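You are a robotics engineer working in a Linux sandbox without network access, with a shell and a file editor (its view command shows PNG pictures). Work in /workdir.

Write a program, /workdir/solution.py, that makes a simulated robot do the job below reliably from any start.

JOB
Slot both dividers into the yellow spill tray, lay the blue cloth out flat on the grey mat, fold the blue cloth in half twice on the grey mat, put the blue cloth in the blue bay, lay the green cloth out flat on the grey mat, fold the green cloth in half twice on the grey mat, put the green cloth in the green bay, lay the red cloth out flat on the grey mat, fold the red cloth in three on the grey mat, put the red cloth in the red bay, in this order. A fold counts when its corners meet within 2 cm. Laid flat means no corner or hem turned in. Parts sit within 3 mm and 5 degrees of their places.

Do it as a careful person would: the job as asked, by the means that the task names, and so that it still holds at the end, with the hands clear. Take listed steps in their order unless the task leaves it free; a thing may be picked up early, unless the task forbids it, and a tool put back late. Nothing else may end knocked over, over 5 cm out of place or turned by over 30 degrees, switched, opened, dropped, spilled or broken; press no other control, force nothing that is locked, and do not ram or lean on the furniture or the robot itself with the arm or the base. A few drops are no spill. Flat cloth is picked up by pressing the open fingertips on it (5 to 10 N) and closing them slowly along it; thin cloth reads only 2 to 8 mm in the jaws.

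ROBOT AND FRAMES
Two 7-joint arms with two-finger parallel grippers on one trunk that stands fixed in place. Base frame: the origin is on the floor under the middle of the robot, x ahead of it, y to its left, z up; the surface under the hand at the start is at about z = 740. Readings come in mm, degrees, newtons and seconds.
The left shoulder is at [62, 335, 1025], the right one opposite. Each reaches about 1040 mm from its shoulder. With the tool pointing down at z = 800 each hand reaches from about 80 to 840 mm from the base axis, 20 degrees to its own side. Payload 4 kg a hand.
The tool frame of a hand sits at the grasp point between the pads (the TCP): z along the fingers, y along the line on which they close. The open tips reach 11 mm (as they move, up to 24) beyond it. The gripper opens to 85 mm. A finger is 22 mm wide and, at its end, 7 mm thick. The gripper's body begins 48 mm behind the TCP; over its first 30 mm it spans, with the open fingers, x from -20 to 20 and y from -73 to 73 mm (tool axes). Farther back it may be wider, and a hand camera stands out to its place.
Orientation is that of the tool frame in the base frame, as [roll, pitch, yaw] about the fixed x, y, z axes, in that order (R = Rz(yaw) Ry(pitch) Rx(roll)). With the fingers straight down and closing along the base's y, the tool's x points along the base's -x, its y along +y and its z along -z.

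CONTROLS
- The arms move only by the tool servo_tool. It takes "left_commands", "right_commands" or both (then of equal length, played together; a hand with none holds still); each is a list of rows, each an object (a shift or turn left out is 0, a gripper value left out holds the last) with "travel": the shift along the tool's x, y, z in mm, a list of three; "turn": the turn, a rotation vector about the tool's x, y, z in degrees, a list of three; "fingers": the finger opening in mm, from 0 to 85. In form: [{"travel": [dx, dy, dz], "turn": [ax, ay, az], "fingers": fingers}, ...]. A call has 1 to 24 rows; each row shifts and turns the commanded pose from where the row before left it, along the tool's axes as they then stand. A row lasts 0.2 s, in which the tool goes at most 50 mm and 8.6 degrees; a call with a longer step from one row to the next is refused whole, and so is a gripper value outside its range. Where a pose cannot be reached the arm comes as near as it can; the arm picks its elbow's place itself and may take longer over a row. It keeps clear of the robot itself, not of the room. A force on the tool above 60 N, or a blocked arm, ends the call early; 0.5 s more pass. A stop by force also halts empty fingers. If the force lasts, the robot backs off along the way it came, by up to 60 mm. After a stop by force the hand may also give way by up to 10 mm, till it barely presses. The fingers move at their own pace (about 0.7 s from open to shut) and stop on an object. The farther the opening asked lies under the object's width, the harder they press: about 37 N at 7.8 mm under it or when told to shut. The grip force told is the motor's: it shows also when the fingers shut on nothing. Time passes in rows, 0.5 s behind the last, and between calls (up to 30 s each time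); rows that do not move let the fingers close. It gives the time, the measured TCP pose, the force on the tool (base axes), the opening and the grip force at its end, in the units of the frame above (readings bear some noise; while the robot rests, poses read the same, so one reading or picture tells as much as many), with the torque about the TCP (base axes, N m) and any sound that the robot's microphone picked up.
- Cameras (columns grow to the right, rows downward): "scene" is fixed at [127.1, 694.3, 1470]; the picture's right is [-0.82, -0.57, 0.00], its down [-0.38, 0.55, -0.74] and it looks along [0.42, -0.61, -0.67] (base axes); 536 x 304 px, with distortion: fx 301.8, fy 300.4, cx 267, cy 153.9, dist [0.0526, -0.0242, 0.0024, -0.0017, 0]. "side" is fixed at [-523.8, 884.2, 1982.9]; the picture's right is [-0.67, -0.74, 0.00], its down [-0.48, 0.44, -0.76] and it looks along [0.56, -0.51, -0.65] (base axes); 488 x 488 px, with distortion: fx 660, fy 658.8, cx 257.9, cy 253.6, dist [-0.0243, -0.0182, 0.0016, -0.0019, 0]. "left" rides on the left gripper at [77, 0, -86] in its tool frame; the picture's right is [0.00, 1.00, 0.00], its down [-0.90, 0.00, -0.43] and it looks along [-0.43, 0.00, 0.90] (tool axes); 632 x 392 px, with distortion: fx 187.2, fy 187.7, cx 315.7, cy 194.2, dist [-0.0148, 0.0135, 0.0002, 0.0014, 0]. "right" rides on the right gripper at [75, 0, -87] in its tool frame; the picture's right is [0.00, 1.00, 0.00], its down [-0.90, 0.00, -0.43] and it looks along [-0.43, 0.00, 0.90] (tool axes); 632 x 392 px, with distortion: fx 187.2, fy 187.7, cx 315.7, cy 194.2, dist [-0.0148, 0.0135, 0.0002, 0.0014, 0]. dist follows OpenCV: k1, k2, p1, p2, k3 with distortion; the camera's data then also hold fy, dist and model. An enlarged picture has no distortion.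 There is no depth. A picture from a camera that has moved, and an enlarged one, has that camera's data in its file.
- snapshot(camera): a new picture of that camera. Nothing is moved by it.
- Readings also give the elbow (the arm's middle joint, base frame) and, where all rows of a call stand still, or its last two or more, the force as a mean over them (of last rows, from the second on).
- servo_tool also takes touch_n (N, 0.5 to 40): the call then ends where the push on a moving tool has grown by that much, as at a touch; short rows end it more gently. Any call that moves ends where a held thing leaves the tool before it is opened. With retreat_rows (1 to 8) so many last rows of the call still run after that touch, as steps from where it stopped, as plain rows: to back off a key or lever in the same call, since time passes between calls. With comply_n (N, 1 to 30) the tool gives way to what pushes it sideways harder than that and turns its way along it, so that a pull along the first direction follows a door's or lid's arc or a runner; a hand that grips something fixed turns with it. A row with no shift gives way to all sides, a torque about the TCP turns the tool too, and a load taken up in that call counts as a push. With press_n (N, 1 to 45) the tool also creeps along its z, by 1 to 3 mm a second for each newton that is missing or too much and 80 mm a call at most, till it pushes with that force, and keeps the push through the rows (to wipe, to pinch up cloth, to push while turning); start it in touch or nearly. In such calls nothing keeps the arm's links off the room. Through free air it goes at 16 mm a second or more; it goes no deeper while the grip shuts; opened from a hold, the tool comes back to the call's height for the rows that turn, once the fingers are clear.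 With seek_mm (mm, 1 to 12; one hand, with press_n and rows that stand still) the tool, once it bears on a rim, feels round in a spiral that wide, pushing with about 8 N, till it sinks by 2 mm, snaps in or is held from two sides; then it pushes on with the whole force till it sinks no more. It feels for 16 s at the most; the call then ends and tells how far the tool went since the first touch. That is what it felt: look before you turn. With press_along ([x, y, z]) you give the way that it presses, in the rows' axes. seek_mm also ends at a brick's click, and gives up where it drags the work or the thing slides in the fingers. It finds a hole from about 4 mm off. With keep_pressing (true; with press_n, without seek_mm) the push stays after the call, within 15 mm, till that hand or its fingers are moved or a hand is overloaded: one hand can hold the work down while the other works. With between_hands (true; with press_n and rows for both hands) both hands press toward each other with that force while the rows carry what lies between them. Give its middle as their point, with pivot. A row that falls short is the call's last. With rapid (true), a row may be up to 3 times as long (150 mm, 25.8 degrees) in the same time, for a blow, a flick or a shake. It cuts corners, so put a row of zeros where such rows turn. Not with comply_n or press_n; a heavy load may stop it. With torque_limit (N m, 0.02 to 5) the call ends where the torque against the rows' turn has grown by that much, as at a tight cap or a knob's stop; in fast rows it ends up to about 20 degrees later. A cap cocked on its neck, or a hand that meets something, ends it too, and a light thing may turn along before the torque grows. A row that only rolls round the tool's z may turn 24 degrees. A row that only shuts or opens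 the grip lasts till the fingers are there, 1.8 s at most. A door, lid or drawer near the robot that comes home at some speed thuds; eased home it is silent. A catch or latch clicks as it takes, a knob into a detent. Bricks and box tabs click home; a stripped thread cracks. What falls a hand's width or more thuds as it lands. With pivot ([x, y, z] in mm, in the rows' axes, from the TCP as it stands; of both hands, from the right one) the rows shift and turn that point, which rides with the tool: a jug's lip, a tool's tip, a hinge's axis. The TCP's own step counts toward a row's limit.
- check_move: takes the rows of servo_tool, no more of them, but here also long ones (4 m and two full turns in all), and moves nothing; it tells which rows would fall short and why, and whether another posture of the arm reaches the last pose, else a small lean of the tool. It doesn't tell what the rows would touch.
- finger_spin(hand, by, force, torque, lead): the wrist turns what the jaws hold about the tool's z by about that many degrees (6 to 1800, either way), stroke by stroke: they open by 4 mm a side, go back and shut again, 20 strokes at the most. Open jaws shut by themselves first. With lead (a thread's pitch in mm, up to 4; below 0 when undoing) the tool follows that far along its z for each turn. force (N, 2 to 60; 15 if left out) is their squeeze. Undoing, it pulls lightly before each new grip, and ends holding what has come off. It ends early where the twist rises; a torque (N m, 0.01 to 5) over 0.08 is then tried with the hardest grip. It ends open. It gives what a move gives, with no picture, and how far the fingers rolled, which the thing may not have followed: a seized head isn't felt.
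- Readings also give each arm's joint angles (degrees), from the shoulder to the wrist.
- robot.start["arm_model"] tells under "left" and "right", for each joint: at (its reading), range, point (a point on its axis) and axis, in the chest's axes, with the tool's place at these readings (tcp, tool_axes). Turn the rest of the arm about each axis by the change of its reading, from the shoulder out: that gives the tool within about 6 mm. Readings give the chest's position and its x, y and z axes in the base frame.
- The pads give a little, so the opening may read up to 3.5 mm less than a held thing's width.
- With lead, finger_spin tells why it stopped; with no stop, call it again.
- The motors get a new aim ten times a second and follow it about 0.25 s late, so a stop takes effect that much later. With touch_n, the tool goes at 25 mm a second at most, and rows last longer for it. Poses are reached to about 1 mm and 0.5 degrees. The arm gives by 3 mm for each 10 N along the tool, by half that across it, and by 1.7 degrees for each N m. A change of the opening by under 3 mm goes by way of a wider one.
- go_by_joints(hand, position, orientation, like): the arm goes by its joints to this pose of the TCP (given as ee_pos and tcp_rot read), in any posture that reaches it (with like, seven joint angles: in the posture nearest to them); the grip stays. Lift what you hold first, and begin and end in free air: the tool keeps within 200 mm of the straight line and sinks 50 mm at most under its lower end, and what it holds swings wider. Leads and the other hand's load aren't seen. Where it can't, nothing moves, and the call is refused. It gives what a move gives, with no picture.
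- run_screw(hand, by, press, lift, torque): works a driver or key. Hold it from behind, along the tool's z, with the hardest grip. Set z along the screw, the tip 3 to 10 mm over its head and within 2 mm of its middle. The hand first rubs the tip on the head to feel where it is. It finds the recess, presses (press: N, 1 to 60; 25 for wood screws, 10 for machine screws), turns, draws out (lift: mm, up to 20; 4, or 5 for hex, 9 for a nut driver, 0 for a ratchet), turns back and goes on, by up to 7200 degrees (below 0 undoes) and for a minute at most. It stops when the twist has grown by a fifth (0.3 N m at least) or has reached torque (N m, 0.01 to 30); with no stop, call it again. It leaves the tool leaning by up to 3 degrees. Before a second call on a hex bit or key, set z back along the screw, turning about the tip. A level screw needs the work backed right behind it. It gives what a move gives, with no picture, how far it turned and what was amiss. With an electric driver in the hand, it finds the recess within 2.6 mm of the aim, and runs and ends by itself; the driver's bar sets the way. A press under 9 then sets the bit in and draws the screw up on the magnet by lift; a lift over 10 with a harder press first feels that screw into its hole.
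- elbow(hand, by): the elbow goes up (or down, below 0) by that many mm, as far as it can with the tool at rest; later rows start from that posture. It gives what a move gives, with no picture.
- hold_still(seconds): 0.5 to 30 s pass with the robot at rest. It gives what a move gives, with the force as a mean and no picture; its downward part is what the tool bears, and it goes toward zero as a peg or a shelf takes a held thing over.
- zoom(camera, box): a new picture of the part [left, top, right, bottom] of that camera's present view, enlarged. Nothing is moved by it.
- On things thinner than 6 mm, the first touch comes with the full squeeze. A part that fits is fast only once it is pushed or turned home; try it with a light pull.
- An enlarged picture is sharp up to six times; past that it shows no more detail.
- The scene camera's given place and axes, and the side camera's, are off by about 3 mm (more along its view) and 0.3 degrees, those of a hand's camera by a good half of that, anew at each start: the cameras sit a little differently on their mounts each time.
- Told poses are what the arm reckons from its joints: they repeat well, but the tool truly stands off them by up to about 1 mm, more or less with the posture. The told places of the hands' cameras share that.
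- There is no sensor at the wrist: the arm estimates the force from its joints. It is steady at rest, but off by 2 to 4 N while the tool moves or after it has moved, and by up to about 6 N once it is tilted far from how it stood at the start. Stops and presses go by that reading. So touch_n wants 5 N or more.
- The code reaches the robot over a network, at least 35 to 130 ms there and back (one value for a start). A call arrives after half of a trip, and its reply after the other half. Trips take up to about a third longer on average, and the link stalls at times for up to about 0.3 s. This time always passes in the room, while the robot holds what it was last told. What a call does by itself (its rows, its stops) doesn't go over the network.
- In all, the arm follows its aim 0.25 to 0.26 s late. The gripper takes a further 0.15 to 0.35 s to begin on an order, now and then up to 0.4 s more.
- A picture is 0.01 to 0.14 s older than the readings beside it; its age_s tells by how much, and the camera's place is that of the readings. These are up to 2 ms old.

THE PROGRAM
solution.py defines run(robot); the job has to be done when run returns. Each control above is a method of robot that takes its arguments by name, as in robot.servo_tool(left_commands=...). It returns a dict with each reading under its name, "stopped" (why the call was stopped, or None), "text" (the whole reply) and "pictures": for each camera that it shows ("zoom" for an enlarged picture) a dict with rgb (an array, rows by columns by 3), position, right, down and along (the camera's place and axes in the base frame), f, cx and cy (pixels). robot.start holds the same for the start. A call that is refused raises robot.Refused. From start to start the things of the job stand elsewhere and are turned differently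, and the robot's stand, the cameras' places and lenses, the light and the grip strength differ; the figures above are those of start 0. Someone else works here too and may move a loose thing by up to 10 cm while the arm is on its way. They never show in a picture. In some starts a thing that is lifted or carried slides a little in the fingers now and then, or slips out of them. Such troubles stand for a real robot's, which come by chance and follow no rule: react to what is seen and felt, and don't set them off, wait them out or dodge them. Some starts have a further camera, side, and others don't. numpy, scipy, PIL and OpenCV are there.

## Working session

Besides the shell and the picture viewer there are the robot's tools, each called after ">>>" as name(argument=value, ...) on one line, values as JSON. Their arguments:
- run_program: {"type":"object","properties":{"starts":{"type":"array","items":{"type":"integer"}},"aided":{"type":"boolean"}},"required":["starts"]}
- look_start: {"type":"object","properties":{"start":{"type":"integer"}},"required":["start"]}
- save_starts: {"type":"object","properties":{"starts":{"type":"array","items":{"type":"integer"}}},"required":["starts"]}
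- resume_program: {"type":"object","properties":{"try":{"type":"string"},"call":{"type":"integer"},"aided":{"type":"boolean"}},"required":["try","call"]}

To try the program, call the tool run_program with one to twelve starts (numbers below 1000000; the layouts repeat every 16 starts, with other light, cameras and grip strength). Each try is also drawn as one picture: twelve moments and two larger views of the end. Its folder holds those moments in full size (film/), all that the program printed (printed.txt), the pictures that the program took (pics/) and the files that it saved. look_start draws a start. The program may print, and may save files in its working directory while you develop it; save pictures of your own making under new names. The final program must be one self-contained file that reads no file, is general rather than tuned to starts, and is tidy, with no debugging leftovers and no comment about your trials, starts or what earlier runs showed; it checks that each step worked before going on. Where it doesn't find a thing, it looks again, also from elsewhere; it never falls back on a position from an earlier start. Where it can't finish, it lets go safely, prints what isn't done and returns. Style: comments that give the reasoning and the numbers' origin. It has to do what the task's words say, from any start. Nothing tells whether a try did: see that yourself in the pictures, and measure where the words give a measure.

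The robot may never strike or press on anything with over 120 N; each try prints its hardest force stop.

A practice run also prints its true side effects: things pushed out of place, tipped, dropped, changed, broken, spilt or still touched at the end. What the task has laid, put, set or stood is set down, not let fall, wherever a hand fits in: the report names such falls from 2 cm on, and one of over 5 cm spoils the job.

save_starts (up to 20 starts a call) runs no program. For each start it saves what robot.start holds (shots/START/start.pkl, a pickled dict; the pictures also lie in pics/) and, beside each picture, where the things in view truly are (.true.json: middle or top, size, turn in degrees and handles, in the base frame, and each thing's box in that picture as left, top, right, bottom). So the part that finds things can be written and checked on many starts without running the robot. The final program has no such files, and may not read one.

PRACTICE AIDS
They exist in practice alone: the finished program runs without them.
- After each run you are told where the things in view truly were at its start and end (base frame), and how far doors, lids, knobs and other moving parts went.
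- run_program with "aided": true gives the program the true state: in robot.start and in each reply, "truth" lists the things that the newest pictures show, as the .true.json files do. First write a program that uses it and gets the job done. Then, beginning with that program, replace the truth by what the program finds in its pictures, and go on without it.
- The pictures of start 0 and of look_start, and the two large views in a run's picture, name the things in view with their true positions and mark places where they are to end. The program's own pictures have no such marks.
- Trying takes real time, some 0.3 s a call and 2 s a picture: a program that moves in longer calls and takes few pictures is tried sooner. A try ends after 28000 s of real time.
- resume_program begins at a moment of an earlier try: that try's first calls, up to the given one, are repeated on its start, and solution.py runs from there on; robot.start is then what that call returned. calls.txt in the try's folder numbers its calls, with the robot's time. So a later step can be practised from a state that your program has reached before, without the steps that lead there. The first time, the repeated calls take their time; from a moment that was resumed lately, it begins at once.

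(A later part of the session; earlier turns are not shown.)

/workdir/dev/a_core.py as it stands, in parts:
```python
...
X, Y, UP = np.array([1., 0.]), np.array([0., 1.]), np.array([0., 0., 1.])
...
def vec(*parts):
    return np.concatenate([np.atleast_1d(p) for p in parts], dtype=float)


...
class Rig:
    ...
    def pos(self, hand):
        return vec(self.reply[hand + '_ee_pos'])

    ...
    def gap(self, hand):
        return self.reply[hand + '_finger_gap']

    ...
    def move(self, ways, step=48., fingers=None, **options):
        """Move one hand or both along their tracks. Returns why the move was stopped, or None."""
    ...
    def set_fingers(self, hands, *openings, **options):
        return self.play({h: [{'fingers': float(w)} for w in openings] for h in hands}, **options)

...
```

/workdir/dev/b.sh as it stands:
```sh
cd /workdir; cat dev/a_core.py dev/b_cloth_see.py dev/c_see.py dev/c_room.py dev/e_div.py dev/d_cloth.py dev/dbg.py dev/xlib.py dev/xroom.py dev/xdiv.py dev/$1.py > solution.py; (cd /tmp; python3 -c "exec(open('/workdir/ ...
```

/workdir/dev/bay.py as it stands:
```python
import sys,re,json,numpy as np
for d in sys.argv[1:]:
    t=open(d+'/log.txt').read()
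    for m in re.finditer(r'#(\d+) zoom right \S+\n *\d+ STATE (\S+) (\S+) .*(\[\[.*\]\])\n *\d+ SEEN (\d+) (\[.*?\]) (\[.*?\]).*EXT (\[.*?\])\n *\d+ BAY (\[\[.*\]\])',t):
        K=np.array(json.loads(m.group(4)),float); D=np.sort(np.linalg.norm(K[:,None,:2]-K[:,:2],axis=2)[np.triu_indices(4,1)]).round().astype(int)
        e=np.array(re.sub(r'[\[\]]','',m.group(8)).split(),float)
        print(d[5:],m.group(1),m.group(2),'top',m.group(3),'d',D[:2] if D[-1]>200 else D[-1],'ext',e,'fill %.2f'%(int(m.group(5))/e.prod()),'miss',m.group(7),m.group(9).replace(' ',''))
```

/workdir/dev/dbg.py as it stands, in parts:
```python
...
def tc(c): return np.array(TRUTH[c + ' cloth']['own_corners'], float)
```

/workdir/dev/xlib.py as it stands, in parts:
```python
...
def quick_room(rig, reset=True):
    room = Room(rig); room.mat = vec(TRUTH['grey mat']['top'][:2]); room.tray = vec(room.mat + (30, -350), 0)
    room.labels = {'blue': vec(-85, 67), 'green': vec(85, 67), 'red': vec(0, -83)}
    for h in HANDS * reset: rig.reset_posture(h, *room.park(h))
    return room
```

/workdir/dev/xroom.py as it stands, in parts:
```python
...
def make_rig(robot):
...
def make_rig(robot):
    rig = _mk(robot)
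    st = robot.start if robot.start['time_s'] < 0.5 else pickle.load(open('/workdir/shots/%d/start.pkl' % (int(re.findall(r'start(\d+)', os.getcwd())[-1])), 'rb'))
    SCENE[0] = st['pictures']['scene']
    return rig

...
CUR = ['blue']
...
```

```bash
cd /workdir; awk '/#140 /{f=1} f{print} /#166 /{exit}' runs/053_start57/log.txt | cut -c1-260; echo; awk '/#154 /{f=1} f{print} /#176 /{exit}' runs/053_start68/log.txt | cut -c1-260; cat dev/x31.py dev/xlib.py | head -120
```

```text
 814 #140 t=287.6 {'hand': 'left'} L p=[ 394.2  111.8 1051.1] F=[ 0.  -1.6 -0.5] gap=40.0 q=[ 32  13  -2  91   0  76 -33] 
 815 #141 zoom left lay252
 816 STATE 0.95 767.0 edges [246. 259. 209. 293.] diag 375 336 [[289, 235, 753], [332, -20, 742], [539, -45, 755], [535, 248, 745]]
 816 SEEN 73104 [292. 246. 296. 260.] [ 8. 26.  5.  3.] [[277, 237], [302, -54], [548, -45], [537, 251]] EXT [299. 257.]
 816 OP smooth8
 816 PLAN [('left', 8)] [8]
 822 #142 t=291.3  L p=[316.7 234.5 836.2] F=[ 0.8 -2.  -0.5] gap=0.0 q=[  42   20   18  132    1   32 -117] R p=[ 420.6 -268.9  960.1] F=[-0.2 -0.5 -0.2] gap=0.0 q=[ 19  13  12 108  -3  59  -7] 
 822    K [[289, 235, 753], [332, -20, 742], [539, -45, 755], [535, 248, 745]]
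 825 #143 t=292.4  L p=[315.4 234.3 768. ] F=[ 1.4 -1.2  1.2] gap=0.0 q=[  38   32   14  135   -3   18 -114] 
 825    K [[290, 236, 753], [332, -20, 742], [539, -45, 755], [535, 248, 745]]
 835 #144 t=294.7 {'press_n': 7.0} L p=[315.5 234.2 767.8] F=[1.3 0.6 4.9] gap=0.0 q=[  38   32   14  135   -3   18 -114] 
 835    K [[290, 236, 753], [332, -20, 742], [539, -45, 755], [535, 248, 745]]
 845 #145 t=297.1 {'press_n': 7.0} L p=[301.8 234.1 767. ] F=[ 4.3 -0.1  7.8] gap=32.4 q=[  40   32   15  138   -4   15 -115] 
 845    K [[281, 234, 742], [332, -20, 742], [539, -45, 755], [535, 248, 745]]
 845 GAPS [32.4]
 849 #146 t=298.1  L p=[300.4 234.8 824.3] F=[ 1.4  0.2 -3.2] gap=31.5 q=[  45   22   20  135   -1   29 -116] 
 849    K [[280, 234, 750], [332, -20, 742], [539, -45, 755], [533, 250, 745]]
 849 OP smooth26
 849 PLAN [('left', 1)] [1]
 856 #147 t=302.5  L p=[349.7  -6.8 835.7] F=[ 0.9 -0.7 -0.5] gap=0.0 q=[ 32  36 -25 103  20  45 -22] R p=[ 420.7 -268.8  959.9] F=[-0.3 -1.2 -0.2] gap=0.0 q=[ 19  13  11 108  -3  58  -6] 
 856    K [[280, 234, 750], [332, -20, 742], [539, -45, 755], [533, 250, 745]]
 858 #148 t=303.8 {'hand': 'left', 'by': 31.390416161091707} L p=[349.7  -6.8 835.7] F=[ 1.4 -0.2 -0.6] gap=0.0 q=[ 39  34 -14 104  10  43 -13] !! left hand out of reach, approached as far as the arm can: row 1
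 861 #149 t=304.9  L p=[349.9  -6.2 766.8] F=[ 0.5  0.3 -0.5] gap=0.0 q=[ 41  42 -11 106  13  33 -15] 
 861    K [[280, 234, 750], [332, -20, 742], [539, -45, 755], [533, 250, 745]]
 870 #150 t=307.1 {'press_n': 7.0} L p=[350.4  -6.7 766.4] F=[-0.3  0.8  6.6] gap=0.0 q=[ 41  42 -11 106  13  33 -15] 
 870    K [[280, 234, 750], [332, -20, 742], [539, -45, 755], [533, 250, 745]]
 890 #151 t=311.4 {'press_n': 7.0} L p=[330.3 -26.8 761.4] F=[2.7 1.  5.8] gap=62.1 q=[ 46  43 -10 106  12  32 -19] 
 890    K [[272, 220, 750], [313, -26, 743], [524, -52, 755], [526, 243, 744]]
 890 GAPS [62.1]
 896 #152 t=312.4  L p=[329.4 -27.1 818.6] F=[ 1.3 -1.  -1.7] gap=61.2 q=[ 44  36 -12 104  10  40 -17] 
 896    K [[264, 207, 750], [302, -32, 783], [507, -60, 755], [517, 234, 744]]
 906 #153 t=314.4  L p=[ 385.1   98.3 1052.3] F=[ 1.3 -0.4 -1. ] gap=61.2 q=[ 33  13  -3  90   1  77 -36] R p=[ 420.1 -268.9  959.8] F=[ 0.3 -0.6 -1.3] gap=0.0 q=[ 18  13  11 109  -4  58  -6] 
 906    K [[381, 55, 827], [368, 76, 1016], [385, 82, 842], [355, 183, 742]]
 907 #154 zoom left smooth26
 915 #155 t=316.1  L p=[ 294.8  115.3 1051. ] F=[ 0.6 -1.3 -1.4] gap=61.2 q=[ 37   2  -6 104   0  74 -43] R p=[ 420.3 -268.9  959.7] F=[ 0.3 -0.2 -0.5] gap=0.0 q=[ 19  13  11 108  -3  58  -6] 
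 915    K [[257, 83, 822], [278, 92, 1013], [253, 112, 842], [199, 190, 749]]
 916 #156 zoom left smooth26
 917 STATE 0.2 1041.0 edges [159. 191. 176. 146.] diag 32 294 [[280, 83, 822], [278, 93, 1013], [272, 109, 838], [199, 200, 751]]
 917 SEEN 43241 [243. 364. 246. 248.] [ 59.   0. 155.  15.] [[27, 274], [27, 31], [389, -2], [267, 211]] EXT [249. 308.]
 917 OP lay153T
 917 PLAN None None
 917 OP lay232T
 917 PLAN None None
 917 OP lay232T
 918 PLAN None None
 918 OP lay356
 918 PLAN [('right', 0), ('left', 8)] [0, 8]
 941 #157 t=321.3  L p=[ 40.5  30.1 837.1] F=[ 2.3 -0.8 -0.8] gap=41.6 q=[ 68  26 -25 125   7  37 -55] R p=[284.  156.1 836.4] F=[-0.6 -0.4 -0.9] gap=41.6 q=[ 54  44 -19  84  16  54  24] 
 941    K [[140, 233, 8], [220, 136, 23], [298, 14, 10], [348, 153, 5]]
 944 #158 t=322.4 {'hand': 'left', 'by': 27.049142470039897} L p=[ 40.6  30.2 837. ] F=[ 0.5 -0.5 -0.5] gap=41.6 q=[ 73  25 -19 125   3  37 -51] !! left hand out of reach, approached as far as the arm can: row 1
 948 #159 t=323.4  L p=[ 41.4  31.5 768.7] F=[ 1.4  0.2 -0.6] gap=41.6 q=[ 76  35 -15 128   6  23 -53] R p=[283.5 156.9 766.2] F=[-0.7 -0.6 -0.6] gap=41.6 q=[ 56  50 -17  86  18  46  22] 
 948    K [[140, 233, 8], [220, 136, 23], [298, 14, 10], [348, 153, 5]]
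 957 #160 t=325.7 {'press_n': 7.0} L p=[ 41.3  31.7 763.5] F=[ 1.4 -0.8  5.9] gap=42.1 q=[ 77  36 -14 129   7  22 -53] R p=[284.5 157.  763.5] F=[-1.  -2.6  6.8] gap=42.1 q=[ 56  51 -16  87  18  45  22] 
 957    K [[140, 233, 8], [220, 136, 23], [298, 14, 10], [348, 153, 5]]
 963 #161 t=327.3 {'press_n': 7.0} L p=[ 40.8  31.2 765. ] F=[-0.2 -0.4  6.8] gap=0.0 q=[ 77  35 -14 129   7  22 -53] R p=[282.  157.8 765.7] F=[-2.3 -1.7  6.8] gap=0.0 q=[ 56  50 -17  87  18  45  22] 
 963    K [[140, 233, 8], [220, 136, 23], [298, 13, 10], [348, 153, 5]]
 963 GAPS [0.0, 0.0]
 971 #162 t=329.5 {'press_n': 7.0} L p=[ 40.8  31.2 764.9] F=[-0.3 -0.5  7.2] gap=0.0 q=[ 77  35 -14 129   7  22 -53] R p=[282.  157.8 765.7] F=[-2.4 -1.7  6.9] gap=0.0 q=[ 56  50 -17  87  18  45  22] 
 971    K [[140, 233, 8], [220, 136, 23], [298, 13, 10], [348, 153, 5]]
 976 #163 t=330.9 {'press_n': 7.0} L p=[ 41.3  32.  764. ] F=[ 1.2 -2.3  4.3] gap=36.1 q=[ 77  36 -14 129   7  22 -53] R p=[282.4 157.7 763.5] F=[-2.4 -0.3  3.8] gap=36.3 q=[ 56  51 -17  87  18  45  22] 
 976    K [[140, 233, 8], [220, 136, 23], [298, 13, 10], [348, 153, 5]]
 976 GAPS [36.3, 36.1]
 981 #164 t=332.1  L p=[ 40.8  32.  832.6] F=[ 0.5 -0.1 -1.5] gap=36.1 q=[ 73  25 -19 126   3  36 -51] R p=[283.2 157.4 832. ] F=[-1.5 -0.7 -1.9] gap=36.1 q=[ 54  45 -19  84  16  54  24] 
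 981    K [[140, 233, 8], [220, 136, 23], [298, 13, 10], [348, 153, 5]]
 981 PINCH miss [49, 231] [2, 3]
 995 #165 t=336.2  L p=[ 133.4  126.  1051.1] F=[ 1.1 -0.9 -1.1] gap=36.1 q=[ 58 -12  -9 116  -2  76 -66] R p=[ 420.3 -268.5  960.1] F=[-0.1  0.4 -1. ] gap=36.1 q=[ 16  13   8 108  -2  59  -7] 
 995    K [[140, 233, 8], [220, 136, 23], [298, 13, 10], [348, 153, 5]]
 997 #166 zoom left lay356

1227 #154 t=333.8  L p=[ 188.7  226.7 1043.6] F=[ 1.3 -2.9 -0.2] gap=1.4 q=[ 56 -22   9 123   5  77  42] R p=[ 188.1   56.5 1042.2] F=[-0.1  0.2 -1.7] gap=3.6 q=[  93    9   26   99   -5   65 -156] 
1227    K [[192, 18, 1045], [189, 232, 1019], [183, 235, 790], [179, 3, 810]]
1227    corner in tool left [-5.3  0.5 24.6] right [37.8 -3.9 -7.8]
1232 #155 t=335.1 {'touch_n': 6} L p=[ 189.1  230.3 1044.5] F=[ 2.3 -2.1 -1.4] gap=1.4 q=[ 56 -22  10 123   5  77  42] R p=[ 188.5   54.6 1043.2] F=[0.1 0.7 1.4] gap=3.6 q=[  93    8   26  100   -5   65 -155] !! stopped in row 3 (left hand): the force on the t
1232    K [[191, 17, 1047], [189, 235, 1019], [192, 232, 789], [231, 24, 813]]
1232 STRETCH 164 276 [3, 2]
1248 #156 t=337.8  L p=[470.3 226.6 769.3] F=[-0.5 -3.8  7.4] gap=1.4 q=[ 27  39  18 113 -21  30  96] R p=[470.9  53.6 770.9] F=[-4.4 -0.1  3.1] gap=4.0 q=[  50   49   17   89  -28   41 -109] 
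1248    K [[474, 18, 774], [470, 232, 744], [244, 230, 742], [273, 19, 749]]
1248    corner in tool left [-5.2  0.9 25.3] right [34.9 -3.1 -7.7]
1257 #157 t=340.0  L p=[470.2 226.6 770.8] F=[ 2.5 -0.6  4.6] gap=25.9 q=[ 27  39  18 112 -21  30  96] R p=[470.3  53.8 771.3] F=[-0.9 -1.7  1.7] gap=25.6 q=[  50   49   17   89  -28   41 -109] 
1257    K [[490, 24, 775], [467, 230, 752], [244, 230, 742], [273, 19, 749]]
1263 #158 t=341.4  L p=[492.9 225.6 767.9] F=[-1.6  0.   0.8] gap=25.9 q=[ 26  41  17 109 -21  31  96] R p=[493.5  56.5 769.9] F=[-1.4  0.6 -0.1] gap=25.9 q=[  49   50   18   86  -28   42 -109] 
1263    K [[504, 12, 757], [485, 238, 746], [244, 230, 742], [273, 19, 749]]
1263    corner in tool left [-12.3   8.8  21.6] right [ 45.8 -10.2   7.3]
1269 #159 t=342.7  L p=[493.6 226.4 768.2] F=[0.3 0.1 0.9] gap=0.0 q=[ 25  41  17 110 -21  30  96] R p=[493.3  56.5 769.9] F=[-0.9 -0.5  0.2] gap=1.4 q=[  49   50   18   86  -28   42 -109] 
1269    K [[504, 3, 750], [494, 238, 746], [244, 230, 742], [273, 19, 749]]
1269 REGRIP [0.0, 1.4]
1275 #160 t=343.8  L p=[498.1 224.1 771. ] F=[-0.9 -0.4  2.3] gap=0.0 q=[ 19  48  12  91 -13  56  89] R p=[498.8  57.4 771.2] F=[-1.7 -1.4  1.1] gap=1.4 q=[  38   57    7   68  -22   63 -112] 
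1275    K [[505, 3, 748], [497, 236, 752], [246, 232, 742], [273, 19, 749]]
1275    corner in tool left [-11.9  -3.3  18.8] right [ 56.9 -11.3  13.2]
1275 ENDGAP [0.0, 1.4]
1280 #161 t=345.0  L p=[497.9 224.6 770.3] F=[-1.6 -0.2  2.1] gap=14.0 q=[ 18  48  12  92 -13  55  89] R p=[498.7  57.3 771.2] F=[-1.1 -2.5  0.3] gap=13.7 q=[  38   57    7   68  -23   63 -112] 
1280    K [[504, 2, 746], [503, 236, 750], [249, 235, 742], [273, 19, 748]]
1284 #162 t=345.9  L p=[504.4 224.3 797.7] F=[ 0.8  0.4 -0.6] gap=14.0 q=[ 18  46  12  90 -12  59  88] R p=[504.7  53.8 797.9] F=[-0.7 -2.5 -0.6] gap=13.7 q=[  37   56    8   67  -22   66 -113] 
1284    K [[504, 1, 745], [512, 236, 777], [267, 249, 742], [276, 23, 749]]
1289 #163 t=347.1  L p=[504.8 224.5 857.1] F=[ 1.5 -1.5  0.2] gap=40.0 q=[ 19  40  12  87 -10  67  87] R p=[505.4  53.7 858.9] F=[-0.7 -0.6 -0.3] gap=39.6 q=[  37   51    8   64  -21   73 -115] 
1289    K [[518, 4, 742], [525, 236, 835], [301, 280, 742], [282, 49, 758]]
1309 #164 t=350.7  L p=[ 343.5  109.6 1052.3] F=[0.8 0.3 1.4] gap=40.0 q=[ 85  10  56  99  -8  76 -28] R p=[ 420.6 -270.2  960.9] F=[-0.9 -1.7  0. ] gap=39.6 q=[  5  14  -5 108   1  59 -10] 
1309    K [[338, 183, 803], [332, 136, 1037], [339, 217, 798], [348, 90, 751]]
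1312 #165 t=351.6 {'hand': 'left', 'by': 22.66517357797352} L p=[ 343.8  109.7 1051.9] F=[1.1 0.3 1.2] gap=40.0 q=[ 84  10  56  98  -8  76 -27] !! left hand out of reach, approached as far as the arm can: row 1
1322 #166 t=354.8 {'hand': 'left'} L p=[ 343.7  110.8 1051.8] F=[ 2.1 -0.2 -0.6] gap=40.0 q=[ 38   8   0  97   0  75 -37] 
1323 #167 zoom left lay165
1332 #168 t=357.4  L p=[ 243.7  185.2 1050.7] F=[ 0.2 -0.2  1.9] gap=40.0 q=[ 37 -10  -1 114   0  75 -37] R p=[ 420.1 -269.8  959.7] F=[-0.8 -0.9  1.8] gap=39.6 q=[  5  14  -5 108   1  59 -11] 
1332    K [[185, 322, 832], [232, 211, 1035], [199, 264, 789], [337, 181, 747]]
1334 #169 zoom left lay165
1334 STATE 0.19 1035.0 edges [224. 236. 254. 170.] diag 74 308 [[185, 322, 832], [232, 211, 1035], [194, 262, 789], [337, 181, 747]]
1334 SEEN 9795 [212.  53. 152.  83.] [33.  2. 12.  3.] [[35, 277], [219, 171], [223, 224], [106, 321]] EXT [139. 166.]
1334 OP single
1334 PLAN [('right', 0)] [8]
1349 #170 t=361.5  L p=[407.1 433.4 967.6] F=[ 0.3 -0.1  2.4] gap=40.0 q=[  8  13  30 109  -7  60  25] R p=[132.7 199.1 848.2] F=[0.1 1.  0.6] gap=41.8 q=[ 64  46 -32  83  27  59   0] !! right hand out of reach, approached as far as the arm can: row 14 (row 14
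1349    K [[335, 468, 743], [395, 459, 952], [296, 452, 741], [352, 239, 757]]
1352 #171 t=362.4 {'hand': 'left', 'by': 21.6058279607264} L p=[407.1 433.3 967.6] F=[0.7 0.6 2.8] gap=40.0 q=[  8  13  30 109  -7  60  24] !! left hand out of reach, approached as far as the arm can: row 1
1357 #172 t=363.8 {'hand': 'right', 'by': 40.183819443034736} R p=[132.8 198.8 848. ] F=[ 1.1 -1.3 -0.9] gap=41.8 q=[ 73  43 -16  84  14  55  10] !! right hand out of reach, approached as far as the arm can: row 1
1360 #173 t=364.5  L p=[407.1 433.4 967.7] F=[ 0.3 -0.2  2.5] gap=40.0 q=[  8  13  30 109  -7  60  24] 
1360    K [[335, 468, 743], [395, 459, 952], [296, 452, 741], [352, 239, 757]]
1363 #174 t=365.3  L p=[420.1 450.4 960.4] F=[ 0.4 -0.1 -1.3] gap=40.0 q=[  5  16  30 107  -9  59  29] 
1363    K [[340, 488, 745], [408, 476, 945], [297, 468, 741], [366, 259, 757]]
1366 #175 t=366.1  R p=[132.5 198.7 853.4] F=[-1.4 -1.4 -0.5] gap=41.8 q=[ 73  42 -16  83  13  56  10] !! right hand out of reach, approached as far as the arm can: row 1 (row 1: the arm would meet the other arm; short by 37.0 mm and 0.0 degrees)
1366    K [[340, 489, 745], [408, 476, 945], [297, 469, 741], [367, 260, 757]]
1379 #176 t=369.6 {'hand': 'right'} R p=[ 420.2 -269.9  960.1] F=[-0.3 -1.8 -0.1] gap=41.8 q=[ 11  13   2 108   0  58  -9] 
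def run(robot):
    rig = make_rig(robot); CUR[0] = None; n = startno(); red = n in (52, 57, 48, 55, 50)
    if red:
        room = Room(rig)
        try:
            op('survey'); room.survey()
            for d in dividers(rig, room): d.slot_in()
            log('DIV DONE')
        except Trouble as e: log('DIV TROUBLE', e); print(e); return
    else: room = quick_room(rig)
    LIMIT[0] = 600
    for c in ('red', 'blue') if red else ('blue', 'green', 'red'):
        if rig.reply['time_s'] > 500: break
        op('begin ' + c); C = Cloth(rig, room, c); CUR[0] = c
        try: C.put_away()
        except Trouble as e: log('!! TROUBLE', e); print(e); break
    room.let_go()
def grasp_pose(rig, h, xy, closing, z, prefer=None):
    out = rig.outward(h, xy)
    prefer = out if prefer is None else prefer
    side = prefer + wrap(closing + 90 - prefer, 180)
    for lean in (0, 6, 12, 18, 24, 30):
        rot = hand_down(side, lean, out)
        pos = vec(xy, z) - 24 * rot[:, 2]
        if rig.reaches(h, pos, rot): return pos, rot
    raise Trouble('reach')
def pinch(rig, spec, width=40, force=7, prefer={}, z=741, lean=None):
    G = {h: grasp_pose(rig, h, xy, c, z, prefer.get(h)) for h, (xy, c) in spec.items()}
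    if lean:
        G = {h: (p + 24 * r[:, 2] - 24 * (tipped(*lean) @ r)[:, 2] + [0, 0, 11 * np.sin(np.radians(abs(lean[0])))], tipped(*lean) @ r) for h, (p, r) in G.items()}
    rig.move({h: [(vec(p[:2], max(830, min(rig.pos(h)[2], 880))), r), (p + [0, 0, 2], r)] for h, (p, r) in G.items()}, fingers=width)
    rig.set_fingers(spec, *[width] * 6, press_n=force)
    rig.play({h: [{'fingers': 0., 'travel': [0, 0, .01]}] + [{'travel': [0, 0, .01]}] * 4 for h in spec}, press_n=force)
def look(rig, c, X, half=190, h='left'):
    o = 'right' if h == 'left' else 'left'
    rig.move({h: rig.view_pose(h, X, 400, 0), o: (vec(X[0], X[1] - 280 * (1 if o == 'right' else -1), 930), hand_down(0))}, fingers=85)
    p = rig.close_up(h, ring(X, half, 741)); K = tc(c); log(c, K.tolist(), TRUTH[c + ' cloth']['lies_open'], TRUTH[c + ' cloth']['top_z'], 'edges', np.linalg.norm(K - np.roll(K, 1, 0), axis=1))
    return p
def intool(rig, c, hs):
    K = tc(c)
    log('   corner in tool', *['%s %s' % (h, rig.rot(h).T @ (K[np.argmin(np.linalg.norm(K - rig.pos(h), axis=1))] - rig.pos(h))) for h in hs])
def startno(): return int(re.findall(r'\d+', os.getcwd())[-1])
def startno(): return int(re.findall(r'\d+', os.getcwd())[-1])
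def quick_room(rig, reset=True):
    room = Room(rig); room.mat = vec(TRUTH['grey mat']['top'][:2]); room.tray = vec(room.mat + (30, -350), 0)
    room.labels = {'blue': vec(-85, 67), 'green': vec(85, 67), 'red': vec(0, -83)}
    for h in HANDS * reset: rig.reset_posture(h, *room.park(h))
    return room
```

```bash
cd /workdir; for d in runs/0[2-5]*; do [ -f $d/log.txt ] || continue; n=$(grep -c " zoom left " $d/log.txt); h=$(awk '$2=="STATE" && ($4>850 || $4<600)' $d/log.txt | wc -l); b=$(grep -c "arm was blocked" $d/log.txt); echo "$d $n $h $b"; done | awk '{s+=$2; if($3>0||$4>0) print} END{print s}'; python3 dev/bay.py runs/053* 2>&1 | tail -20
```

```text
runs/020_start1 30 0 1
runs/020_start2 21 0 1
runs/020_start4 29 0 2
runs/024_start1 5 1 0
runs/025_start1 3 1 1
runs/032_start0 21 0 4
runs/032_start24 32 0 3
runs/032_start30 31 0 3
runs/032_start4 36 0 5
runs/033_start3 7 0 2
runs/041_start0 7 0 1
runs/041_start6 11 0 1
runs/041_start7 9 0 1
runs/041_start9 7 0 1
runs/042_start1 7 3 0
runs/042_start13 8 1 0
runs/042_start4 6 1 0
runs/044_start5 3 0 1
runs/045_start15 5 0 2
runs/045_start4 10 0 3
runs/049_start32 21 0 1
runs/049_start36 16 0 2
runs/049_start38 17 0 4
runs/049_start40 22 0 2
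runs/049_start43 19 0 4
runs/053_start57 11 7 0
runs/053_start68 23 11 1
runs/053_start73 22 0 2
1950
053_start50 223 0.32 top 770.0 d [80 87] ext [ 99. 252.] fill 0.88 miss [1. 1. 1. 2.] [[-129,-46],[-125,41],[128,33],[120,-47]]
053_start52 254 0.32 top 764.0 d [50 85] ext [113. 254.] fill 0.79 miss [1. 3. 0. 1.] [[-126,29],[-117,-20],[117,-51],[124,34]]
053_start58 276 0.25 top 772.0 d 24 ext [128. 135.] fill 0.86 miss [13.  2.  2.  4.] [[46,62],[58,52],[58,60],[35,53]]
053_start59 86 0.25 top 767.0 d 16 ext [127. 128.] fill 0.91 miss [2. 2. 1. 1.] [[52,56],[50,53],[52,51],[46,41]]
053_start59 206 0.24 top 774.0 d 13 ext [127. 128.] fill 0.89 miss [3. 1. 2. 3.] [[55,58],[57,54],[54,59],[44,51]]
053_start64 68 0.23 top 774.0 d 14 ext [125. 132.] fill 0.84 miss [7. 1. 1. 3.] [[44,66],[31,68],[32,65],[44,64]]
053_start64 72 0.23 top 774.0 d 14 ext [122. 131.] fill 0.83 miss [8. 1. 1. 4.] [[44,66],[31,68],[32,65],[44,64]]
053_start64 193 0.24 top 777.0 d 14 ext [134. 131.] fill 0.80 miss [2. 2. 4. 5.] [[59,41],[54,54],[57,50],[53,49]]
053_start66 68 0.23 top 777.0 d 11 ext [123. 128.] fill 0.88 miss [4. 1. 5. 1.] [[61,57],[63,59],[64,53],[59,49]]
053_start66 284 0.24 top 778.0 d 18 ext [128. 129.] fill 0.88 miss [ 4.  4.  5. 12.] [[57,54],[44,66],[54,59],[43,52]]
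```

```bash
cd /workdir; cat dev/quart.py dev/bay.py dev/f2.py | head -120
```

```text
# all pictures of quartered cloths, with truth
import sys,re,glob,pickle,os
exec(''.join(open('/workdir/dev/%s.py'%n).read() for n in 'a_core b_cloth_see c_see'.split()))
def cases(runs):
    out=[]
    for d in sorted(sum((glob.glob('/workdir/runs/%s_*'%r) for r in runs),[])):
        t=open(d+'/log.txt').read(); mat=None
        for m in re.finditer(r'#(\d+) zoom (\w+) (foldC|stow)\n *\d+ STATE (\S+) .*(\[\[.*\]\])',t):
            K=np.array(eval(m.group(5)),float)
            if float(m.group(4))>.3: continue
            D=pickle.load(open('%s/p%03d.pkl'%(d,int(m.group(1))),'rb')); T={x['name']:x for x in D['truth']}
            col=[c for c in ('blue','green') if c+' cloth' in T and np.allclose(T[c+' cloth']['own_corners'],K,atol=1.5)]
            if not col: continue
            bay=m.group(2)=='right'; c=vec(T[col[0]+' cloth']['centre'][:2],750 if bay else 747)
            s=find_cloth(D['pic'],col[0],c,vec(T['grey mat']['top'][:2]) if 'grey mat' in T else vec(0,0))
            out.append(dict(name=d[-11:].replace('_start',':')+':'+m.group(1),bay=bay,K=K,s=s,d=np.linalg.norm(K[:,None,:2]-K[:,:2],axis=2).max(),col=col[0]))
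    return out
if __name__=='__main__':
    C=cases(sys.argv[1:]); ims=[]
    for c in sorted([c for c in C if c['bay']],key=lambda c:c['d']):
        s=c['s']; tip=s.tips(X)[1]; pl=Plan(s.plan.pic,tip-(62,62),tip+(13,13),s.plan.z,.25)
        im=pl.rgb.astype(float).sum(-1); lo,hi=np.percentile(im[:200,:200],50)*np.array([.55,1.3]); im=np.clip((im-lo)/(hi-lo),0,1)*255
        im=np.ascontiguousarray(np.dstack([im]*3).astype(np.uint8).transpose(1,0,2)[::-1,::-1]); p=s.plan.pic
        for P in c['K']:
            Q=p['position']+(P-p['position'])*(pl.z-p['position'][2])/(P[2]-p['position'][2]); u=pl.to_px(Q); cv2.circle(im,(int(299-u[1]),int(299-u[0])),2,(0,0,255) if P[2]==c['K'][:,2].max() else (0,200,0),-1)
        cv2.putText(im,'%s d%d'%(c['name'],c['d']),(60,290),0,.5,(0,0,255),1); ims.append(im[:300,:300])
    while len(ims)%6: ims.append(ims[0]*0)
    cv2.imwrite('/tmp/m.png',np.vstack([np.hstack(ims[k:k+6]) for k in range(0,len(ims),6)]))
import sys,re,json,numpy as np
for d in sys.argv[1:]:
    t=open(d+'/log.txt').read()
    for m in re.finditer(r'#(\d+) zoom right \S+\n *\d+ STATE (\S+) (\S+) .*(\[\[.*\]\])\n *\d+ SEEN (\d+) (\[.*?\]) (\[.*?\]).*EXT (\[.*?\])\n *\d+ BAY (\[\[.*\]\])',t):
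        K=np.array(json.loads(m.group(4)),float); D=np.sort(np.linalg.norm(K[:,None,:2]-K[:,:2],axis=2)[np.triu_indices(4,1)]).round().astype(int)
        e=np.array(re.sub(r'[\[\]]','',m.group(8)).split(),float)
        print(d[5:],m.group(1),m.group(2),'top',m.group(3),'d',D[:2] if D[-1]>200 else D[-1],'ext',e,'fill %.2f'%(int(m.group(5))/e.prod()),'miss',m.group(7),m.group(9).replace(' ',''))
import sys,re,json,numpy as np
# page corners (lower, upper of the original layers) relative to the base's mean, after each phase of the second fold
for d in sys.argv[1:]:
    B=open(d+'/log.txt').read().split(' OP ')[1:]
    for i,blk in enumerate(B):
        if not blk.startswith('foldC') or 'PINCH [' not in blk: continue
        calls=re.findall(r'#\d+ t=\S+ (.*)\n *\d+ +K (\[.*)',blk); K=[np.array(json.loads(k),float) for _,k in calls]
        D=np.sort(np.linalg.norm(K[0][:,None]-K[0],axis=2)[np.triu_indices(4,1)])
        if D[1]>60: continue
        o=np.argsort(K[0][:,1]); page,base=o[:2],o[2:]; b=K[0][base].mean(0); p0=K[0][page].mean(0)
        f=lambda k,b=b:'%3d,%3d,%2d'%(*(k[page].mean(0)-b)[:2],k[page][:,2].max()-741)
        ip=max(j for j,(c,_) in enumerate(calls) if "{'press_n': 7.0}" in c); kp=[j for j,(c,_) in enumerate(calls) if 'keep_pressing' in c]
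        if len(kp)<2: continue
        out=[d[-7:].replace('start',''),re.findall(r'PINCH (\[.*?\])',blk)[-1].ljust(11),'len %d'%np.linalg.norm(b-p0),'pinch %3d'%(K[ip][page].mean(0)-p0)[1],'| turned',f(K[kp[0]-5]),'| near',f(K[kp[0]]),'| back',f(K[kp[1]-3]),'| swept',f(K[kp[1]-1]),'| end',f(K[-1]),'base %d,%d'%tuple((K[-1][base].mean(0)-b)[:2])]
        for nb in B[i+1:i+3]:
            if nb.startswith('stow') and 'STATE' in nb:
                k=np.array(json.loads(re.findall(r'STATE .*(\[\[.*\]\])',nb)[0]),float); out+=['| bay',f(k,k[base].mean(0))]
        print(*out)
```

>>> save_starts(starts=[57,73])

```text
shots/57: start.pkl, pics/000_scene.true.json, pics/000_right.true.json, pics/000_left.true.json, pics/000_side.true.json
shots/73: start.pkl, pics/000_scene.true.json, pics/000_right.true.json, pics/000_left.true.json, pics/000_side.true.json
```

```bash
cd /workdir; for f in a_core b_cloth_see c_see c_room e_div d_cloth z_run; do cp dev/$f.py dev/old14_$f.py; done
cat > dev/x32.py <<'EOF'
def run(robot):
    rig = make_rig(robot); CUR[0] = 'blue'; room = quick_room(rig, False)
    rig.set_fingers(['left'], 30)
    rig.move({'left': (rig.pos('left') + 100 * UP, None)})
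    # what the anchor does to a slow lift
    rig.move({'right': (rig.pos('right') + 5 * UP, None)}, step=5)
    for k in range(4):
        rig.move({'right': (rig.pos('right') + vec(20, 0, 0), None)}, step=10)
    rig.move({'right': (rig.pos('right') + vec(0, 0, 120), None)}, step=30)
    print(tc('blue'), rig.gap('right'))
EOF
bash dev/b.sh x32
```

```text
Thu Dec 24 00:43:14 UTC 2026
```

>>> resume_program(try="053_start73", call=26, aided=true)

```text
start 73: the program ran to its end; ended at 72 s after 8 calls; force stops 0; side effects: blue cloth is still touched; picture: runs/055_start73/film.png
truly, at the start (base frame, mm): long divider middle [811.0, -153.0, 760.0], turned -128.0 degrees; short divider middle [691.0, -164.0, 765.0], turned -94.0 degrees; blue cloth middle [404.0, 391.0, 756.0], its own corners [[366.0, 468.0, 741.0], [356.0, 356.0, 741.0], [481.0, 275.0, 745.0], [495.0, 463.0, 741.0]], 41% lying open; grey mat top [425.0, 110.0, 741.0], turned -90.0 degrees; blue bay top [369.0, -172.0, 744.0], turned -90.0 degrees; green cloth middle [737.0, 438.0, 753.0], its own corners [[755.0, 484.0, 741.0], [806.0, 422.0, 742.0], [733.0, 502.0, 758.0], [650.0, 500.0, 741.0]], 25% lying open; green bay top [540.0, -172.0, 744.0], turned -90.0 degrees; red cloth middle [704.0, 178.0, 758.0], its own corners [[666.0, 199.0, 741.0], [727.0, 85.0, 742.0], [679.0, 218.0, 764.0], [662.0, 293.0, 741.0]], 24% lying open; red bay top [455.0, -324.0, 744.0], turned -90.0 degrees; spill tray middle [455.0, -240.0, 757.0], turned -90.0 degrees; divider stand middle [713.0, -166.0, 748.0], turned -94.0 degrees
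truly, at the end (base frame, mm): long divider middle [811.0, -153.0, 760.0], turned -128.0 degrees; short divider middle [691.0, -164.0, 765.0], turned -94.0 degrees; blue cloth middle [468.0, 87.0, 748.0], its own corners [[564.0, 225.0, 742.0], [574.0, -10.0, 747.0], [382.0, -41.0, 742.0], [331.0, 188.0, 756.0]], 83% lying open; grey mat top [425.0, 110.0, 741.0], turned -90.0 degrees; blue bay top [369.0, -172.0, 744.0], turned -90.0 degrees; green cloth middle [737.0, 438.0, 753.0], its own corners [[755.0, 484.0, 741.0], [806.0, 422.0, 742.0], [733.0, 502.0, 758.0], [650.0, 500.0, 741.0]], 25% lying open; green bay top [540.0, -172.0, 744.0], turned -90.0 degrees; red cloth middle [704.0, 178.0, 758.0], its own corners [[666.0, 199.0, 741.0], [727.0, 85.0, 742.0], [679.0, 218.0, 764.0], [662.0, 293.0, 741.0]], 24% lying open; red bay top [455.0, -324.0, 744.0], turned -90.0 degrees; divider stand middle [713.0, -166.0, 748.0], turned -94.0 degrees; spill tray middle [455.0, -240.0, 757.0], turned -90.0 degrees
[[564. 225. 742.]
 [573. -11. 745.]
 [382. -41. 742.]
 [331. 188. 756.]] 2.0
```

```bash
cd /workdir; cut -c1-220 runs/055_start73/log.txt; ls runs | tail -3
```

```text
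 103 /workdir/runs/055_start73
 110 #1 t=63.6  L p=[323.8  -4.1 766.7] F=[-0.8 -0.2  0.9] gap=30.5 q=[ 52  40   0 108   2  33 -58] 
 110    K [[554, 237, 742], [552, 7, 751], [310, -7, 742], [309, 227, 756]]
 114 #2 t=64.9  L p=[323.   -4.9 864.5] F=[ 0.5 -0.6 -1.5] gap=30.5 q=[ 52  30   0 104   2  48 -57] 
 114    K [[554, 237, 742], [552, 7, 751], [312, -8, 742], [309, 227, 756]]
 118 #3 t=65.7  R p=[548.9   6.6 768. ] F=[ 0.3  4.5 -0.1] gap=2.5 q=[ 34  59   5  64 -11  64 -22] 
 118    K [[554, 237, 742], [551, 7, 751], [312, -8, 742], [309, 227, 756]]
 122 #4 t=66.7  R p=[557.7   7.3 768.7] F=[-16.8  -2.1   6.3] gap=2.5 q=[ 33  61   5  58 -11  69 -21] 
 122    K [[554, 238, 742], [561, 8, 752], [322, -12, 742], [309, 224, 757]]
 127 #5 t=67.7  R p=[575.6   8.1 767.4] F=[-20.7   0.7   5. ] gap=2.5 q=[ 32  64   5  53 -11  72 -21] 
 127    K [[559, 232, 742], [579, 9, 748], [345, -26, 742], [316, 208, 756]]
 133 #6 t=68.7  R p=[600.5   6.9 767.9] F=[-13.    1.4   1.6] gap=2.0 q=[ 31  66   5  46 -11  76 -21] 
 133    K [[562, 227, 742], [578, 1, 742], [378, -38, 742], [327, 191, 756]]
 137 #7 t=69.8  R p=[604.    8.7 765.8] F=[-31.8  -2.5   7. ] gap=2.0 q=[ 30  70   5  39 -11  81 -21] 
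 137    K [[562, 227, 742], [579, 0, 742], [379, -40, 743], [328, 191, 757]]
 144 #8 t=71.5  R p=[589.7  -4.6 783.2] F=[-1.1  1.3 -1.8] gap=2.0 q=[ 30  71   5  34 -10  90 -23] !! stopped in row 4 (right hand): the arm was blocked; the commanded pose is now the measured one
 144    K [[564, 225, 742], [573, -11, 745], [382, -41, 742], [331, 188, 756]]
053_start68
053_start73
055_start73
```

```bash
cd /workdir; cat > dev/x32.py <<'EOF'
def run(robot):
    rig = make_rig(robot); CUR[0] = 'blue'; room = quick_room(rig, False)
    rig.set_fingers(['left'], 30)
    rig.move({'left': (rig.pos('left') + 100 * UP, None)})
    p = rig.pos('right')
    for k in (60, 90, 120):
        rig.move({'right': (p + vec(k, 0, 1), None)}, step=10)
    rig.move({'right': (rig.pos('right') + vec(0, 0, 120), None)}, step=30)
    print(tc('blue'), rig.gap('right'))
EOF
bash dev/b.sh x32
```

```text
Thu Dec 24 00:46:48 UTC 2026
```

>>> resume_program(try="053_start73", call=26, aided=true)

```text
start 73: the program ran to its end; ended at 75 s after 6 calls; force stops 0; side effects: blue cloth is still touched; picture: runs/056_start73/film.png
truly, at the start (base frame, mm): long divider middle [811.0, -153.0, 760.0], turned -128.0 degrees; short divider middle [691.0, -164.0, 765.0], turned -94.0 degrees; blue cloth middle [404.0, 391.0, 756.0], its own corners [[366.0, 468.0, 741.0], [356.0, 356.0, 741.0], [481.0, 275.0, 745.0], [495.0, 463.0, 741.0]], 41% lying open; grey mat top [425.0, 110.0, 741.0], turned -90.0 degrees; blue bay top [369.0, -172.0, 744.0], turned -90.0 degrees; green cloth middle [737.0, 438.0, 753.0], its own corners [[755.0, 484.0, 741.0], [806.0, 422.0, 742.0], [733.0, 502.0, 758.0], [650.0, 500.0, 741.0]], 25% lying open; green bay top [540.0, -172.0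, 744.0], turned -90.0 degrees; red cloth middle [704.0, 178.0, 758.0], its own corners [[666.0, 199.0, 741.0], [727.0, 85.0, 742.0], [679.0, 218.0, 764.0], [662.0, 293.0, 741.0]], 24% lying open; red bay top [455.0, -324.0, 744.0], turned -90.0 degrees; spill tray middle [455.0, -240.0, 757.0], turned -90.0 degrees; divider stand middle [713.0, -166.0, 748.0], turned -94.0 degrees
truly, at the end (base frame, mm): long divider middle [811.0, -153.0, 760.0], turned -128.0 degrees; short divider middle [691.0, -164.0, 765.0], turned -94.0 degrees; blue cloth middle [476.0, 85.0, 747.0], its own corners [[558.0, 227.0, 742.0], [585.0, -3.0, 748.0], [397.0, -46.0, 742.0], [337.0, 180.0, 756.0]], 82% lying open; grey mat top [425.0, 110.0, 741.0], turned -90.0 degrees; blue bay top [369.0, -172.0, 744.0], turned -90.0 degrees; green cloth middle [737.0, 438.0, 753.0], its own corners [[755.0, 484.0, 741.0], [806.0, 422.0, 742.0], [733.0, 502.0, 758.0], [650.0, 500.0, 741.0]], 25% lying open; green bay top [540.0, -172.0, 744.0], turned -90.0 degrees; red cloth middle [704.0, 178.0, 758.0], its own corners [[666.0, 199.0, 741.0], [727.0, 85.0, 742.0], [679.0, 218.0, 764.0], [662.0, 293.0, 741.0]], 24% lying open; red bay top [455.0, -324.0, 744.0], turned -90.0 degrees; divider stand middle [713.0, -166.0, 748.0], turned -94.0 degrees; spill tray middle [455.0, -240.0, 757.0], turned -90.0 degrees
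[[558. 227. 742.]
 [585.  -2. 748.]
 [397. -46. 742.]
 [337. 180. 756.]] 2.0
```

```bash
cd /workdir; cut -c1-220 runs/056_start73/log.txt
```

```text
   6 /workdir/runs/056_start73
  12 #1 t=63.6  L p=[323.8  -4.1 766.7] F=[-0.8 -0.2  0.9] gap=30.5 q=[ 52  40   0 108   2  33 -58] 
  12    K [[554, 237, 742], [552, 7, 751], [310, -7, 742], [309, 227, 756]]
  16 #2 t=64.9  L p=[323.   -4.9 864.5] F=[ 0.5 -0.6 -1.5] gap=30.5 q=[ 52  30   0 104   2  48 -57] 
  16    K [[554, 237, 742], [552, 7, 751], [312, -8, 742], [309, 227, 756]]
  23 #3 t=66.9  R p=[580.4   8.6 765.9] F=[-32.9  -0.6  11.6] gap=2.0 q=[ 31  67   5  47 -11  78 -21] 
  23    K [[561, 228, 742], [581, 10, 744], [352, -29, 743], [318, 205, 757]]
  31 #4 t=69.2  R p=[616.    7.7 766.3] F=[-5.3 -0.3  3.2] gap=2.0 q=[ 28  80   5  17 -12  98 -22] !! stopped in row 6 (right hand): the arm was blocked (hand on something outside); the commanded pose is now the measured
  31    K [[558, 227, 742], [592, 11, 743], [397, -46, 742], [337, 180, 756]]
  35 #5 t=70.2  R p=[617.9   8.9 766.5] F=[-22.9  -1.5   7.6] gap=2.0 q=[ 28  86   5   2 -13 107 -24] !! right hand out of reach, approached as far as the arm can: row 2 (row 2: joint 4 at its end (1 is at the shoulder);
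  35    K [[558, 227, 742], [593, 13, 743], [397, -46, 742], [337, 180, 756]]
  58 #6 t=75.1  R p=[606.2   2.7 779.1] F=[-1.4  1.1 -1.3] gap=2.0 q=[ 28  85  25   1 -33 111 -24] !! right hand out of reach, approached as far as the arm can: row 3 (row 3: joint 4 at its end (1 is at the shoulder); sh
  58    K [[558, 227, 742], [585, -2, 748], [397, -46, 742], [337, 180, 756]]
```

```bash
cd /workdir; cat > dev/x32.py <<'EOF'
def run(robot):
    rig = make_rig(robot); CUR[0] = 'blue'; room = quick_room(rig, False)
    rig.set_fingers(['left'], 30)
    rig.move({'left': (rig.pos('left') + 100 * UP, None)})
    p = rig.pos('right')
    for k in (60, 100):
        rig.move({'right': (p + vec(-20, -k, 1), None)}, step=12)
    for k in range(3):
        rig.move({'right': (rig.pos('right') + vec(0, 0, 30), None)}, step=8)
    print(tc('blue'), rig.gap('right'))
EOF
bash dev/b.sh x32
```

```text
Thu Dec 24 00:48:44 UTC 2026
```

>>> resume_program(try="053_start73", call=26, aided=true)

```text
start 73: the program ran to its end; ended at 73 s after 7 calls; force stops 0; side effects: blue cloth is still touched; picture: runs/057_start73/film.png
truly, at the start (base frame, mm): long divider middle [811.0, -153.0, 760.0], turned -128.0 degrees; short divider middle [691.0, -164.0, 765.0], turned -94.0 degrees; blue cloth middle [404.0, 391.0, 756.0], its own corners [[366.0, 468.0, 741.0], [356.0, 356.0, 741.0], [481.0, 275.0, 745.0], [495.0, 463.0, 741.0]], 41% lying open; grey mat top [425.0, 110.0, 741.0], turned -90.0 degrees; blue bay top [369.0, -172.0, 744.0], turned -90.0 degrees; green cloth middle [737.0, 438.0, 753.0], its own corners [[755.0, 484.0, 741.0], [806.0, 422.0, 742.0], [733.0, 502.0, 758.0], [650.0, 500.0, 741.0]], 25% lying open; green bay top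 [540.0, -172.0, 744.0], turned -90.0 degrees; red cloth middle [704.0, 178.0, 758.0], its own corners [[666.0, 199.0, 741.0], [727.0, 85.0, 742.0], [679.0, 218.0, 764.0], [662.0, 293.0, 741.0]], 24% lying open; red bay top [455.0, -324.0, 744.0], turned -90.0 degrees; spill tray middle [455.0, -240.0, 757.0], turned -90.0 degrees; divider stand middle [713.0, -166.0, 748.0], turned -94.0 degrees
truly, at the end (base frame, mm): long divider middle [811.0, -153.0, 760.0], turned -128.0 degrees; short divider middle [691.0, -164.0, 765.0], turned -94.0 degrees; blue cloth middle [458.0, 7.0, 760.0], its own corners [[615.0, 71.0, 741.0], [527.0, -112.0, 836.0], [323.0, -61.0, 741.0], [391.0, 165.0, 756.0]], 85% lying open; grey mat top [425.0, 110.0, 741.0], turned -90.0 degrees; blue bay top [364.0, -208.0, 744.0], turned -93.0 degrees; green cloth middle [737.0, 438.0, 753.0], its own corners [[755.0, 484.0, 741.0], [806.0, 422.0, 742.0], [733.0, 502.0, 758.0], [650.0, 500.0, 741.0]], 25% lying open; green bay top [535.0, -216.0, 744.0], turned -93.0 degrees; red cloth middle [704.0, 178.0, 758.0], its own corners [[666.0, 199.0, 741.0], [727.0, 85.0, 742.0], [679.0, 218.0, 764.0], [662.0, 293.0, 741.0]], 24% lying open; red bay top [442.0, -364.0, 744.0], turned -93.0 degrees; spill tray middle [446.0, -280.0, 757.0], turned -93.0 degrees; divider stand middle [713.0, -166.0, 748.0], turned -94.0 degrees
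[[ 615.   71.  741.]
 [ 527. -112.  836.]
 [ 323.  -61.  741.]
 [ 391.  165.  756.]] 2.5
```

```bash
cd /workdir; cut -c1-250 runs/057_start73/log.txt
```

```text
   9 /workdir/runs/057_start73
  18 #1 t=63.6  L p=[323.8  -4.1 766.7] F=[-0.8 -0.2  0.9] gap=30.5 q=[ 52  40   0 108   2  33 -58] 
  18    K [[554, 237, 742], [552, 7, 751], [310, -7, 742], [309, 227, 756]]
  25 #2 t=64.9  L p=[323.1  -5.1 864.3] F=[ 1.2 -0.3 -1.7] gap=30.5 q=[ 52  30   0 104   2  48 -57] 
  25    K [[554, 237, 742], [552, 7, 751], [312, -8, 742], [309, 227, 756]]
  35 #3 t=66.7  R p=[532.3 -36.4 771.6] F=[ 6.7 22.3  2.3] gap=6.7 q=[ 30  53   3  77 -11  55 -16] 
  35    K [[571, 200, 742], [535, -37, 755], [311, -8, 742], [327, 225, 756]]
  46 #4 t=68.3  R p=[ 525.4 -107.9  769.6] F=[0.4 4.2 9.5] gap=2.0 q=[ 25  50   4  84 -10  53 -12] 
  46    K [[606, 108, 741], [528, -107, 752], [310, -13, 742], [377, 185, 756]]
  58 #5 t=70.5  R p=[ 524.6 -112.6  793. ] F=[0.3 0.7 1.4] gap=2.5 q=[ 25  48   5  83  -9  56 -12] 
  58    K [[608, 99, 741], [527, -112, 776], [311, -20, 742], [381, 180, 756]]
  65 #6 t=71.9  R p=[ 524.4 -112.7  824.1] F=[ 0.2 -1.   0.4] gap=2.5 q=[ 25  45   5  82  -9  60 -13] 
  65    K [[612, 88, 741], [527, -112, 806], [314, -32, 742], [385, 174, 756]]
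  73 #7 t=73.3  R p=[ 524.3 -112.8  853.7] F=[0.  0.5 1. ] gap=2.5 q=[ 25  43   5  81  -8  64 -13] 
  73    K [[615, 71, 741], [527, -112, 836], [323, -61, 741], [391, 165, 756]]
```

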